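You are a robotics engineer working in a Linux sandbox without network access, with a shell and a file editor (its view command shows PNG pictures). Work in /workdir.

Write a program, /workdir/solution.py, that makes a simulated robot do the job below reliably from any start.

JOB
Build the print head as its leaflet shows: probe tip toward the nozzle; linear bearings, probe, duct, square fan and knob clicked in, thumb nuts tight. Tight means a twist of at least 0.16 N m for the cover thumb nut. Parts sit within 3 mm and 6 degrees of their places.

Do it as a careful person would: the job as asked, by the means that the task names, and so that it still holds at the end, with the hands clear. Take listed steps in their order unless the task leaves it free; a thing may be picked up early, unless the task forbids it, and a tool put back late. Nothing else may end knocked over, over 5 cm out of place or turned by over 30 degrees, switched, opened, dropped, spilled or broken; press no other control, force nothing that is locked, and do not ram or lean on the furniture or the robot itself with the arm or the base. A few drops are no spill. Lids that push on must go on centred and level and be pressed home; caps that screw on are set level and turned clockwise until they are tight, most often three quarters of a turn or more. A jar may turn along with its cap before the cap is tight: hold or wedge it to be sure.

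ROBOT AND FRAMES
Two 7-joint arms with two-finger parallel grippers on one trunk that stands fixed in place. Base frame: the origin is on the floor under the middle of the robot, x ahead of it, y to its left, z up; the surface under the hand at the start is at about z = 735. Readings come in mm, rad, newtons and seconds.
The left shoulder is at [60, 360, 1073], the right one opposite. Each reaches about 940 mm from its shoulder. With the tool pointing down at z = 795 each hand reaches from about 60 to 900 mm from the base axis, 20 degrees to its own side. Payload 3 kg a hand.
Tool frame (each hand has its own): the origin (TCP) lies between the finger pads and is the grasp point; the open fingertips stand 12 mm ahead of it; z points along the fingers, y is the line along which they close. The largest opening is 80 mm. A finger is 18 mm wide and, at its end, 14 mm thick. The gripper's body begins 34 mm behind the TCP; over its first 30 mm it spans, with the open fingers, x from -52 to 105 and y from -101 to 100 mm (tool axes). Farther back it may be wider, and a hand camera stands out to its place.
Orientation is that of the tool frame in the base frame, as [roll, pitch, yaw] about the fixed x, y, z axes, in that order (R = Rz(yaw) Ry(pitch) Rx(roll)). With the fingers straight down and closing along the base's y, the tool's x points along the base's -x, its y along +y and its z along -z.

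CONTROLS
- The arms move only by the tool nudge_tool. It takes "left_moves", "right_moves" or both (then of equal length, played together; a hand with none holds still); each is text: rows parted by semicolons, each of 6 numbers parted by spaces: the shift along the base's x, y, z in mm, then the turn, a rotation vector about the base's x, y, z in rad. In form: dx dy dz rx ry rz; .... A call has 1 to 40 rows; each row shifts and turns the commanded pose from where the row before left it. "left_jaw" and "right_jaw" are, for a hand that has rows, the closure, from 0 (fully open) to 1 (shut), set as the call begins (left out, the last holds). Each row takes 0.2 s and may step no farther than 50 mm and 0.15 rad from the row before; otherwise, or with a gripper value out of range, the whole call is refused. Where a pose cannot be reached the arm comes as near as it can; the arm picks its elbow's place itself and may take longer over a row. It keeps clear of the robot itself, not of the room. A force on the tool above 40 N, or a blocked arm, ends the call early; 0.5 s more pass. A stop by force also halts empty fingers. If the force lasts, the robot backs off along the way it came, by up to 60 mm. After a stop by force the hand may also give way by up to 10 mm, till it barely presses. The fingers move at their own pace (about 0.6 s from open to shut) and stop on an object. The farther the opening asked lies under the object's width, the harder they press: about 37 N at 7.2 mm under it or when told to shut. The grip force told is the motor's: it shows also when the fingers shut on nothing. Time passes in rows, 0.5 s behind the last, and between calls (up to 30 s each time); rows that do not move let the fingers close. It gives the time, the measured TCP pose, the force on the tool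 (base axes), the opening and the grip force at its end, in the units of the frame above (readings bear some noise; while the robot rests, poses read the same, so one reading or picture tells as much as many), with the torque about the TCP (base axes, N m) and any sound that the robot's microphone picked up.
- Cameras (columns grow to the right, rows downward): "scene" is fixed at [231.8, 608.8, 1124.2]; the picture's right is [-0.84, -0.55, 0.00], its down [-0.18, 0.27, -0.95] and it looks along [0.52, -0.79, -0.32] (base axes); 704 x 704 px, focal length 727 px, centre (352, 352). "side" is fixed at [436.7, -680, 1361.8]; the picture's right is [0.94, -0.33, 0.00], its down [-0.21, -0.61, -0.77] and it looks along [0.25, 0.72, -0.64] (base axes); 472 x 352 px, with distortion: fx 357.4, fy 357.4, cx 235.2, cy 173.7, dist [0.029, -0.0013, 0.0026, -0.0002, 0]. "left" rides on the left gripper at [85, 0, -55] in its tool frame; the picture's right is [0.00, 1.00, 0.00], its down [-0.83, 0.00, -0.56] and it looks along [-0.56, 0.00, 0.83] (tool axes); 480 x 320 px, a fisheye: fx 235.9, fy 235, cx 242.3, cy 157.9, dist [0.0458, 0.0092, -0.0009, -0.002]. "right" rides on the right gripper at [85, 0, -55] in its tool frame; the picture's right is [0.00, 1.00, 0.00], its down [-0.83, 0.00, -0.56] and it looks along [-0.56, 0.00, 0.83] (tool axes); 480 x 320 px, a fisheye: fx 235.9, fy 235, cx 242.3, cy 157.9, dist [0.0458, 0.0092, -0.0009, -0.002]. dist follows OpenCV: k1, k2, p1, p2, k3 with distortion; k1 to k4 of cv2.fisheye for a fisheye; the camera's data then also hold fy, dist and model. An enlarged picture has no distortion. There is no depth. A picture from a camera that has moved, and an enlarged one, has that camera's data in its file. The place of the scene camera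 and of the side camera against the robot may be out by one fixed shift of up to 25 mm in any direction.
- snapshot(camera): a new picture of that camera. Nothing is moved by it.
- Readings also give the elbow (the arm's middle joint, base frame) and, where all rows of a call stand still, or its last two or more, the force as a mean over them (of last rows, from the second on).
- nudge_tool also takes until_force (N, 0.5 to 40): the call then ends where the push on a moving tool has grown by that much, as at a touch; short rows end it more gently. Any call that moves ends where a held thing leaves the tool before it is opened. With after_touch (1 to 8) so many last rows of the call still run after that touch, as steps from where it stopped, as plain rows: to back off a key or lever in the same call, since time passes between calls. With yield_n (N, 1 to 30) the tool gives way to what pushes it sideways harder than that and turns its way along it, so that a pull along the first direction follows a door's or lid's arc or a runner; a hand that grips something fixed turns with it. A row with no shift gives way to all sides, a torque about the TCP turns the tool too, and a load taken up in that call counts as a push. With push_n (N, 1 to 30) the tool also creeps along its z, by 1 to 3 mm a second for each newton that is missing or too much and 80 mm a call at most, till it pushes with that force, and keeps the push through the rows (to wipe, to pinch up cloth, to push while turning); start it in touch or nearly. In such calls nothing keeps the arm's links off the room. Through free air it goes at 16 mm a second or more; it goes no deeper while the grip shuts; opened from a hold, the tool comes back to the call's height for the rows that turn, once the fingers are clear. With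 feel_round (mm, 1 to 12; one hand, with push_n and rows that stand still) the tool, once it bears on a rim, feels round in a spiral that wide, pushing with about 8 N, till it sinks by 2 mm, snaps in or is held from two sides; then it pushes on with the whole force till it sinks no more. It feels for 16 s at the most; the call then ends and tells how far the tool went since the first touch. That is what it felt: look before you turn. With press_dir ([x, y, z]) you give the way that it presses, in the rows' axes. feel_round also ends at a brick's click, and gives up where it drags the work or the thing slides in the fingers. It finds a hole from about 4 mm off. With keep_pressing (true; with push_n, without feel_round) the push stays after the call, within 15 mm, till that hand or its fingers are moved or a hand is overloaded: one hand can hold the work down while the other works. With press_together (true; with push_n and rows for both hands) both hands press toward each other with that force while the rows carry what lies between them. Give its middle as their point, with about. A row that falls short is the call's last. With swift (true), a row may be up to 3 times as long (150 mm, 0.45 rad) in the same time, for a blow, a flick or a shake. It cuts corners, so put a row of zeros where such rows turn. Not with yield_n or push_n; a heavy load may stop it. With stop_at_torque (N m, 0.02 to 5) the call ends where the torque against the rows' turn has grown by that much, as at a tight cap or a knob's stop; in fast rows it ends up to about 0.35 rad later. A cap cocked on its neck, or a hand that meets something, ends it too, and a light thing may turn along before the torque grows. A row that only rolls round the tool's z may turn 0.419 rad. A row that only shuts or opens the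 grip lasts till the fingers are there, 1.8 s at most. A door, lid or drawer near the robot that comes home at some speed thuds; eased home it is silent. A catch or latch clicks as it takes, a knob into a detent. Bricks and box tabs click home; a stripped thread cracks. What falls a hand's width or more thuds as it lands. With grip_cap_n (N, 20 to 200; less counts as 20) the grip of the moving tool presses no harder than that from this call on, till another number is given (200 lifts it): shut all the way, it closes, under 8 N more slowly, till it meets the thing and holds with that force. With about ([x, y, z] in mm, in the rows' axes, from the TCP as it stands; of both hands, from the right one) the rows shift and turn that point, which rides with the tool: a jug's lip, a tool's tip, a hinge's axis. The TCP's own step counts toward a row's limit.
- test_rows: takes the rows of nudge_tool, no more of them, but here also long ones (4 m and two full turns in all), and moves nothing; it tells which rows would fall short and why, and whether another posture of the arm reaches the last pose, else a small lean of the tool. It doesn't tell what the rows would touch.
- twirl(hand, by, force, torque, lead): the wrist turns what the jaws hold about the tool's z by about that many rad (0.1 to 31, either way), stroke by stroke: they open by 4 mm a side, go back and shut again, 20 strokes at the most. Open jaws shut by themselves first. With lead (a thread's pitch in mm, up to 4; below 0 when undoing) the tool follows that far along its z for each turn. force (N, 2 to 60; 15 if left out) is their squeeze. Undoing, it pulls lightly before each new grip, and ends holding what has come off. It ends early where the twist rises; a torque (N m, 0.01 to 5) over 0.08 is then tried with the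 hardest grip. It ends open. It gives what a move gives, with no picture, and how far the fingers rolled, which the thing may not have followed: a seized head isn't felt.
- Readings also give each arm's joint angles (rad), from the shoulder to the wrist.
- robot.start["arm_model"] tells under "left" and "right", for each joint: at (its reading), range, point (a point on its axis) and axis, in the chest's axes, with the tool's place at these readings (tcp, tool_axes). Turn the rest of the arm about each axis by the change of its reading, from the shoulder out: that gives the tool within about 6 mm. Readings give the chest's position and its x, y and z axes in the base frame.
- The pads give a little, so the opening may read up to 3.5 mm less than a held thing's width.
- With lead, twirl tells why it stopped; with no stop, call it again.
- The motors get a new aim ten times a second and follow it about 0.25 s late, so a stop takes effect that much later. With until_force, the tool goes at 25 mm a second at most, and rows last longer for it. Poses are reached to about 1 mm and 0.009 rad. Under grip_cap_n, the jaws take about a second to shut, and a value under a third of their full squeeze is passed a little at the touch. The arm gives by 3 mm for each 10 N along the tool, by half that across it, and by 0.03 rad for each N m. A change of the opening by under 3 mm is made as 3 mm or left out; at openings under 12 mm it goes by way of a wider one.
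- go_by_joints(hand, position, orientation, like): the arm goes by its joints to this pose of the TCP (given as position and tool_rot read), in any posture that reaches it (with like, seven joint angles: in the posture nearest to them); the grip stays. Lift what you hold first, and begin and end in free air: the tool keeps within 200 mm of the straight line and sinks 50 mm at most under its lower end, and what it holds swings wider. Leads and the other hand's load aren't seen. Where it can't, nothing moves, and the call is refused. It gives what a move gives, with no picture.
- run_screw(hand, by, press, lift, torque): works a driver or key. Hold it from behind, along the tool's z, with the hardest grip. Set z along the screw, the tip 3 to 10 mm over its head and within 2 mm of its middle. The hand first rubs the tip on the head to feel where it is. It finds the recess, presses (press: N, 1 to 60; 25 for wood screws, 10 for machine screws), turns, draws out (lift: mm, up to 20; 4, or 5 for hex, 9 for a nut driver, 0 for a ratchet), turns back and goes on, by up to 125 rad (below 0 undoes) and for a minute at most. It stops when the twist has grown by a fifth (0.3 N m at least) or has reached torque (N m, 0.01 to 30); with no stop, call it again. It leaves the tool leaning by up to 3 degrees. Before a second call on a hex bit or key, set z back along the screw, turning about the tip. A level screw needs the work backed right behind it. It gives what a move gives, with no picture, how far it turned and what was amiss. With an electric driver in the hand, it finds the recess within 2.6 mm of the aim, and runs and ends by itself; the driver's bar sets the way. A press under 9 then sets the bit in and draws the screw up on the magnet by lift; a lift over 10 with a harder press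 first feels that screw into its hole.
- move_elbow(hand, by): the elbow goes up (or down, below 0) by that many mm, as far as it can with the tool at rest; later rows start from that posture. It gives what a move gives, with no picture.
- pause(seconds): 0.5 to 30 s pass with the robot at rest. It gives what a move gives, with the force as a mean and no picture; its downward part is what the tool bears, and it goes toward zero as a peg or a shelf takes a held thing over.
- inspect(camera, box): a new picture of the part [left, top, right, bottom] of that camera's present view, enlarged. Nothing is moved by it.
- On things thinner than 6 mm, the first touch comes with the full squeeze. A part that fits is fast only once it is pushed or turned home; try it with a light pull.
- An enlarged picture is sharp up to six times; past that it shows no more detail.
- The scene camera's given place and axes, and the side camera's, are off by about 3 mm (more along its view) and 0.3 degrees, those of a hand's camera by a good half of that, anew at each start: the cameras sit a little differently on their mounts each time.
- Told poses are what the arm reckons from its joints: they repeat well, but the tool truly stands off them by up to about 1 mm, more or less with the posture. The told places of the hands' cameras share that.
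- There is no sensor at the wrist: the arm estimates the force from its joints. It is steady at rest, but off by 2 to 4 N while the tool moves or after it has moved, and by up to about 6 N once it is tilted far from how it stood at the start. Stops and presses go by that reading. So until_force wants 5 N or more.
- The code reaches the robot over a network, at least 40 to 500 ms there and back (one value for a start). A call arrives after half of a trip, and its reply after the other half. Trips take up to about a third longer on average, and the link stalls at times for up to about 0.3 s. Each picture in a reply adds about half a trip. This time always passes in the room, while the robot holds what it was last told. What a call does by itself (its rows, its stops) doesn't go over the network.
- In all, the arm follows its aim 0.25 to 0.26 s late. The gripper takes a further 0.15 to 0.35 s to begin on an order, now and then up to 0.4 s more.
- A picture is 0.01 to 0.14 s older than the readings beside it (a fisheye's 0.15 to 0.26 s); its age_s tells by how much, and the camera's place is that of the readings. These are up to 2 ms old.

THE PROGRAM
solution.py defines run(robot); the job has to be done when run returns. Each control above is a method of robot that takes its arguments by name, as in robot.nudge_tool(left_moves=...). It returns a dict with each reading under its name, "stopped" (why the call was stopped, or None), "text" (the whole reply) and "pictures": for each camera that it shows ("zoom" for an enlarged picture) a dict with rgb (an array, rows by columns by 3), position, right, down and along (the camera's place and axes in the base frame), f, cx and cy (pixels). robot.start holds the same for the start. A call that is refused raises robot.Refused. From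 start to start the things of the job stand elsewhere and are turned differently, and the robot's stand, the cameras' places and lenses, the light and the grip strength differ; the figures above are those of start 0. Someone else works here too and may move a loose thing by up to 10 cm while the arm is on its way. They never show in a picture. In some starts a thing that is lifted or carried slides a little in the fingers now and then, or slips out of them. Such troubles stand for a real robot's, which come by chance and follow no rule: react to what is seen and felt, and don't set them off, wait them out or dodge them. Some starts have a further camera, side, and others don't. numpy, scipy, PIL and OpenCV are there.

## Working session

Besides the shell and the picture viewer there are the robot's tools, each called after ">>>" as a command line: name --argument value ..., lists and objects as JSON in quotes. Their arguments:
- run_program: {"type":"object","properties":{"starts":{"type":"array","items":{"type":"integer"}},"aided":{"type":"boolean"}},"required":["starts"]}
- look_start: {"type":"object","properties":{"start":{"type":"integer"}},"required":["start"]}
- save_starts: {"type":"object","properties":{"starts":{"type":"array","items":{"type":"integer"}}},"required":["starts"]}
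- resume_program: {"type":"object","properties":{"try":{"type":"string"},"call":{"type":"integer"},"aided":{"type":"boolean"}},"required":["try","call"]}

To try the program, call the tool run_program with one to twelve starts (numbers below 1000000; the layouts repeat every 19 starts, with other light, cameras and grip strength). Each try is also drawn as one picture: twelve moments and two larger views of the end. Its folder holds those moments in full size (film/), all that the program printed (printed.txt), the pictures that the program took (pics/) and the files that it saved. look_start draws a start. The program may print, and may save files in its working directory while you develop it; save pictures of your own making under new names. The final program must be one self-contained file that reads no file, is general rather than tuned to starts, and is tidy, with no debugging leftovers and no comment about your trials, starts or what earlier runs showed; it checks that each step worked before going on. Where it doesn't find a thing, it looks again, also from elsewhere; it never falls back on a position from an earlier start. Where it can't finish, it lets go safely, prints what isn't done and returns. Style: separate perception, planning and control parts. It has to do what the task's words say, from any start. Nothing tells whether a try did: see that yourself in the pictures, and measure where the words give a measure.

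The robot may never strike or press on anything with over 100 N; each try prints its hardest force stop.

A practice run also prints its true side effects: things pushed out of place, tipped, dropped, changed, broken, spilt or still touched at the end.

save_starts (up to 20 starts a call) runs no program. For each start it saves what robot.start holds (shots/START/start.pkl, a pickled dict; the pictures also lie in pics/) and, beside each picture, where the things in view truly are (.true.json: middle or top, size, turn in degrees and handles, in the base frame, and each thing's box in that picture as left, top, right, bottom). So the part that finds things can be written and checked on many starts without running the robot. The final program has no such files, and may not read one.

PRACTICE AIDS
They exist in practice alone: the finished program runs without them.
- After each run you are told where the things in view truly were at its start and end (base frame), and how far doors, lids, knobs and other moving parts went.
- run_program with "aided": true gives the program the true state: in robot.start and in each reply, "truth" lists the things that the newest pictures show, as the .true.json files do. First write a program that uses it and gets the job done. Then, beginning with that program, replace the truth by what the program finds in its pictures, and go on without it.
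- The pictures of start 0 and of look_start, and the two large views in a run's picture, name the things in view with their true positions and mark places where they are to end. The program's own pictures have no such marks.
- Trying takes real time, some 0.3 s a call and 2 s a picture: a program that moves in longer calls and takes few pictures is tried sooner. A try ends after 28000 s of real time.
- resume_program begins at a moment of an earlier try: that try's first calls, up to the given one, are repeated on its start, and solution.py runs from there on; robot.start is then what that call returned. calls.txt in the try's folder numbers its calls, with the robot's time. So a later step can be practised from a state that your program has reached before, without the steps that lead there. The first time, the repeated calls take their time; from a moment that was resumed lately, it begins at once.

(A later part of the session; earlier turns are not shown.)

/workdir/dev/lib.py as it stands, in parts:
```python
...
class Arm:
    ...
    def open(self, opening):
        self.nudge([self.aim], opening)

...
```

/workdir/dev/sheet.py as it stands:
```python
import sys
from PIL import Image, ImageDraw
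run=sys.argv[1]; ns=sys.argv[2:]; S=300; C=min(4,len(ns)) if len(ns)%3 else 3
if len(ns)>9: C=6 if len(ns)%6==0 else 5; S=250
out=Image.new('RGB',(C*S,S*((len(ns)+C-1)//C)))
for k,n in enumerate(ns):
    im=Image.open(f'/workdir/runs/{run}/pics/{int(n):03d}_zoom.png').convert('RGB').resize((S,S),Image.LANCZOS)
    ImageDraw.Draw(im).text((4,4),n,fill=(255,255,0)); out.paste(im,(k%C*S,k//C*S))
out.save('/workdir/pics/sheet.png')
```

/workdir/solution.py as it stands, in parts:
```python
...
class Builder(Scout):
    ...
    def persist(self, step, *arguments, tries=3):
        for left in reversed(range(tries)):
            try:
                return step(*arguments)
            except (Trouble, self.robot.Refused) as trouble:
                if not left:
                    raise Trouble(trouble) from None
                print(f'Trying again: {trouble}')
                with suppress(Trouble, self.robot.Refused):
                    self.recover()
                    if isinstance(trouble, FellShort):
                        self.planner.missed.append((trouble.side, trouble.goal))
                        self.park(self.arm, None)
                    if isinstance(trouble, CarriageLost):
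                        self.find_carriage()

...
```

View /workdir/runs/044_start172/film.png

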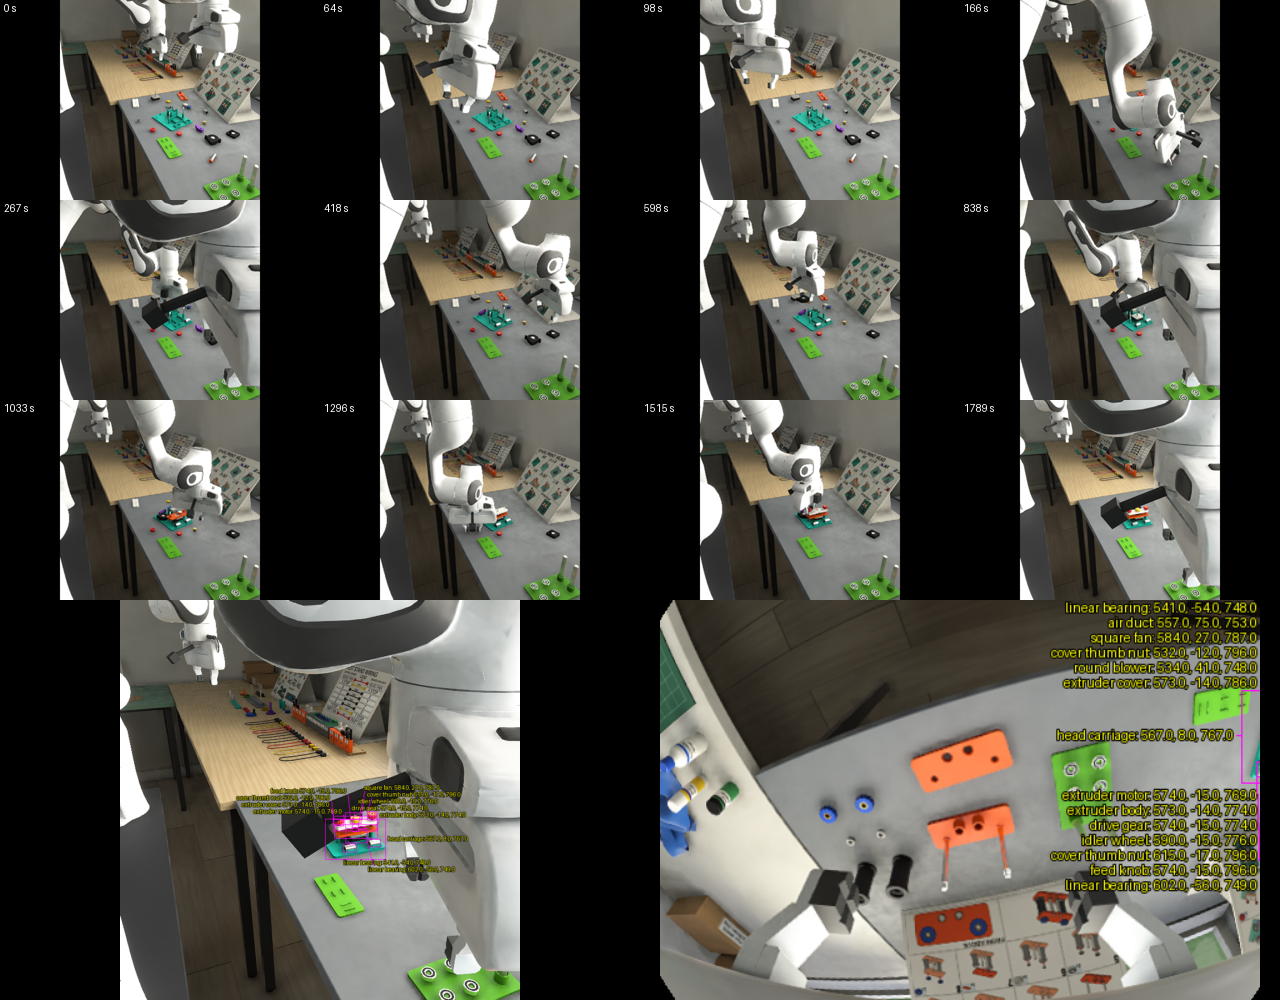

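```bash
cd /workdir && python3 dev/sheet.py 044_start172 114 121 151 153 157 162 && grep -n -i "click" src/*.py | head -40
```

```text
src/20_kit.py:239:SEATS = (Seat(PROBE, (-51, -36, 13.9), 8, 'clicks', slide=2, centres=False),
src/20_kit.py:240:         Seat(BEARING, (-38, 63, 5.9), 6, 'clicks'),
src/20_kit.py:241:         Seat(BEARING, (22, 63, 5.9), 6, 'clicks'),
src/20_kit.py:242:         Seat(DUCT, (21, -66, 5.9), 8.3, 'clicks'),
src/20_kit.py:252:         Seat(KNOB, (-8, 22, 56), 7, 'clicks'),
src/20_kit.py:253:         Seat(FAN, (-16, -20, 46.5), 5, 'clicks'))
src/60_build.py:2:CLICK_FORCE = 32.0
src/60_build.py:330:            if depth > min(NUT_SINKS if seat.fixing == 'screws' else 5, 0.55 * free_depth) or self.heard_click or not arm.is_holding:
src/60_build.py:331:                if seat.fixing == 'clicks' and not seat.slide and not self.heard_click and arm.is_holding:
src/60_build.py:332:                    arm.lower(shifted(arm.aim, -20 * UP), CLICK_FORCE, 1)
src/60_build.py:345:    def heard_click(self):
src/60_build.py:346:        return any('snap' in sound or 'click' in sound for sound in self.arm.sounds)
src/60_build.py:353:            if not seat.centres and not self.heard_click and self.centre(seat, view):
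src/60_build.py:356:            clicked = seat.fixing == 'clicks' and self.heard_click
src/60_build.py:357:            if height < (3 if clicked else 1.8) and (seat.fixing != 'clicks' or clicked or presses == 2):
src/60_build.py:365:        if seat.fixing == 'clicks' and not clicked:
src/60_build.py:366:            self.doubts.append(f'the {seat.kind.name} is in place, but no click was heard')
src/60_build.py:413:        arm.lower(shifted(goal, -15 * UP), CLICK_FORCE if seat.fixing == 'clicks' else 10, 1)
```

View /workdir/pics/sheet.png

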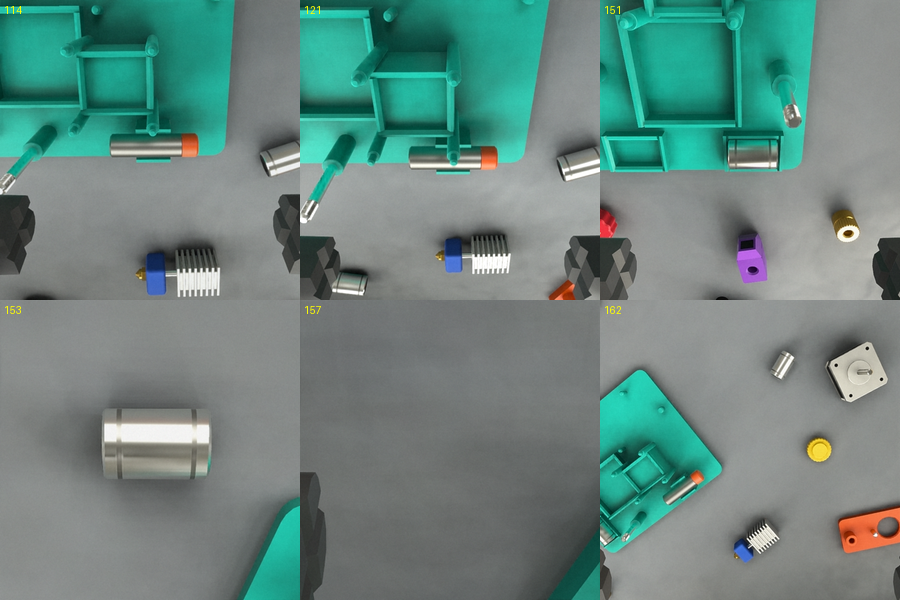

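```bash
cd /workdir && sed -n 318,372p src/60_build.py && python3 - <<'E'
from PIL import Image, ImageDraw
ns=[198,234,372,496,564,614]
S=520
out=Image.new('RGB',(3*S,2*S))
for k,n in enumerate(ns):
    im=Image.open(f'/workdir/runs/044_start172/pics/{n:03d}_zoom.png').convert('RGB').resize((S,S),Image.LANCZOS)
    ImageDraw.Draw(im).text((4,4),str(n),fill=(255,255,0)); out.paste(im,(k%3*S,k//3*S))
out.save('/workdir/pics/sheet2.png')
E
```

```text
        for offset in POKES:
            free_depth = seat.entry - self.planner.lowest_free(tool_at, np.arange(seat.slide, seat.entry + 1, 0.5), arm.opening)
            if free_depth < 2.5 or (load.slid and len(self.planner.failed) < 4):
                break
            arm.go(tool_at(seat.entry + 5), step=20)
            self.follow_carriage(views + [self.view_seat(seat, 60)], 2.0)
            self.check_load()
            views = []
            arm.sounds.clear()
            arm.settle(tool_at(seat.entry + 2.5, offset))
            arm.lower(tool_at(seat.slide or -6, offset), 12)
            depth = (tool_at(seat.entry) - arm.tool)[2, 3]
            if depth > min(NUT_SINKS if seat.fixing == 'screws' else 5, 0.55 * free_depth) or self.heard_click or not arm.is_holding:
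                if seat.fixing == 'clicks' and not seat.slide and not self.heard_click and arm.is_holding:
                    arm.lower(shifted(arm.aim, -20 * UP), CLICK_FORCE, 1)
                arm.release(load.hold.grip.width + PUT_PLAY)
                self.load, self.delivered, self.turned = None, True, 0.0
                return
            arm.rise(5)
        arm.rise(TABLE_Z + 120 - arm.aim[2, 3])
        self.lay_aside()
        if load.slid and len(self.planner.failed) < 2:
            raise Trouble(f'the {seat.kind.name} slid in the fingers')
        self.lost = self.bench.loose.pop()
        raise Trouble(f'the {seat.kind.name} did not go in as it was held')

    @property
    def heard_click(self):
        return any('snap' in sound or 'click' in sound for sound in self.arm.sounds)

    def fasten(self, seat):
        """Checks a part that has been let go at its seat, and presses or screws it home."""
        tight = seat.fixing == 'screws' and self.screw(seat)
        for presses in range(3):
            view = self.view_seated(seat)
            if not seat.centres and not self.heard_click and self.centre(seat, view):
                view = self.view_seated(seat)
            height = self.seat_error(fit_seated([view], seat.kind, self.bench.carriage @ seat.pose), seat)
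            clicked = seat.fixing == 'clicks' and self.heard_click
            if height < (3 if clicked else 1.8) and (seat.fixing != 'clicks' or clicked or presses == 2):
                break
            if seat.fixing == 'screws' and height < seat.entry + 2:
                raise Trouble(f'the {seat.kind.name} stands {height:.1f} mm over its seat')
            if presses == 2 or height > seat.entry + 2:
                self.lost = Sighting(seat.kind, self.bench.carriage @ seat.pose)
                raise Trouble(f'the {seat.kind.name} is not in its seat')
            self.press(seat)
        if seat.fixing == 'clicks' and not clicked:
            self.doubts.append(f'the {seat.kind.name} is in place, but no click was heard')
        if seat.fixing == 'screws' and not tight:
            self.doubts.append(f'a {seat.kind.name} is down, but its twist was not felt to reach {TIGHT_TWIST} N m')

    def view_seated(self, seat):
        """A picture of a part in its seat, with the hand drawn back."""
        arm, bench = self.arm, self.bench
```

View /workdir/pics/sheet2.png

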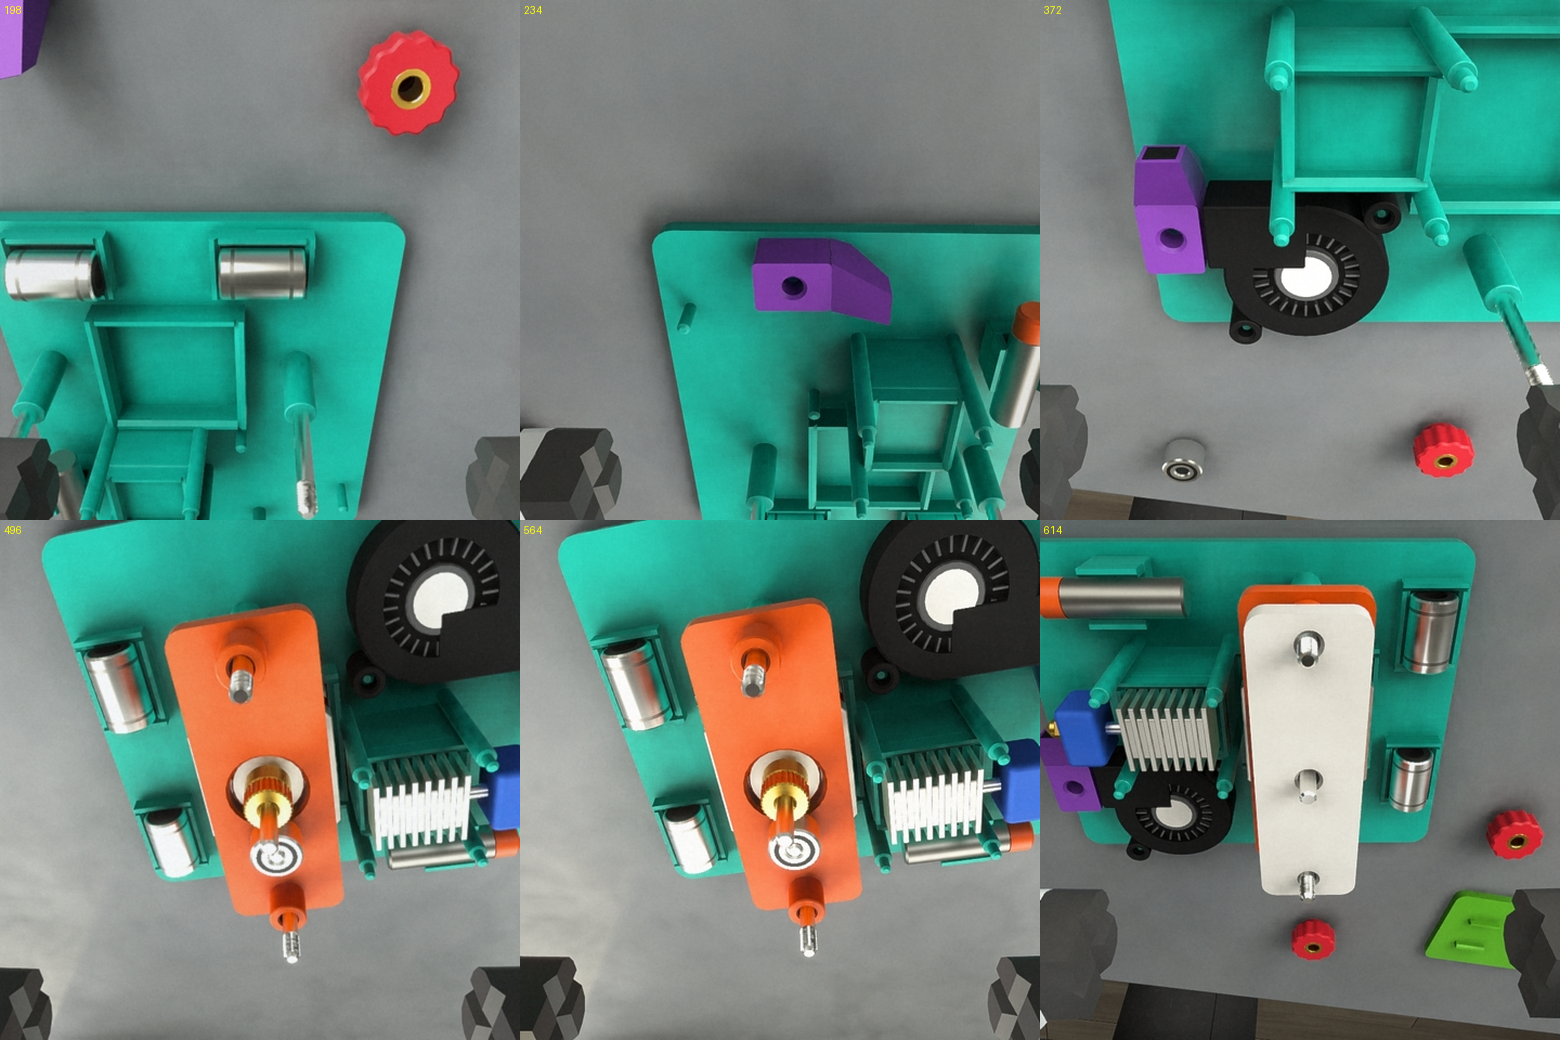

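```bash
cd /workdir && cmp solution.py runs/044_start172/solution.py && echo "identical to the tried file" && wc -l solution.py && grep -nE "^(import|from) " solution.py; echo "--- file access / truth / trial words:"; grep -nEi "open\(|imread|imwrite|pickle|np\.load|np\.save|truth|aided|trial|debug|TODO" solution.py; echo "--- prints:"; grep -n "print(" solution.py; echo "--- logs"; for r in runs/044_start*; do echo "$(basename $r): $(cat $r/printed.txt | sed 's/Trying again: //' | tr '\n' '|')"; done
```

```text
identical to the tried file
2428 solution.py
6:import itertools
7:from contextlib import suppress
8:from dataclasses import dataclass, field, replace
9:from functools import cached_property, lru_cache
11:import cv2
12:import numpy as np
13:from scipy.spatial import ConvexHull, Delaunay, cKDTree
14:from scipy.spatial.transform import Rotation
--- file access / truth / trial words:
1713:    def open(self, opening):
1721:            self.open(opening)
2048:            arm.open(grip.width + carry.take.play)
2053:        arm.open(0)
2076:            self.arm.open(FULL_OPENING)
2143:        arm.open(0)
2314:        arm.open(FULL_OPENING)
2332:            arm.open(0)
2363:        arm.open(NUT_OPENING)
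2393:        arm.open(0)
--- prints:
1994:                print(f'Trying again: {trouble}')
2423:        print(f'Gave up: {trouble}')
2426:    print('Not mounted: ' + ', '.join(missing) if missing else 'The print head is built.')
2428:        print(f'In doubt: {doubt}')
--- logs
044_start161: the duct is not where it was seen|The print head is built.|
044_start162: the bearing slid in the fingers|the left hand stopped in row 5 (left hand): the held thing left the tool; the commanded pose is now the measured one|The print head is built.|
044_start163: The print head is built.|
044_start164: the extruder body slid in the fingers|The print head is built.|
044_start165: the bearing did not go in as it was held|the bearing did not go in as it was held|the drive gear is not where it was seen|The print head is built.|
044_start166: The print head is built.|
044_start167: the left hand stopped in row 4 (left hand): the held thing left the tool; the commanded pose is now the measured one|the bearing is not where it was seen|The print head is built.|
044_start168: the right hand stopped in row 2 (right hand): the held thing left the tool; the commanded pose is now the measured one|the cover slid in the fingers|the square fan slid in the fingers|The print head is built.|
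044_start169: The print head is built.|
044_start170: the bearing is not where it was seen|The print head is built.|
044_start171: the probe is not where it was seen|The print head is built.|
044_start172: the bearing is not where it was seen|the blower slid in the fingers|the blower did not go in as it was held|the blower did not go in as it was held|the drive gear is not in its seat|the drive gear is not in its seat|The print head is built.|
```

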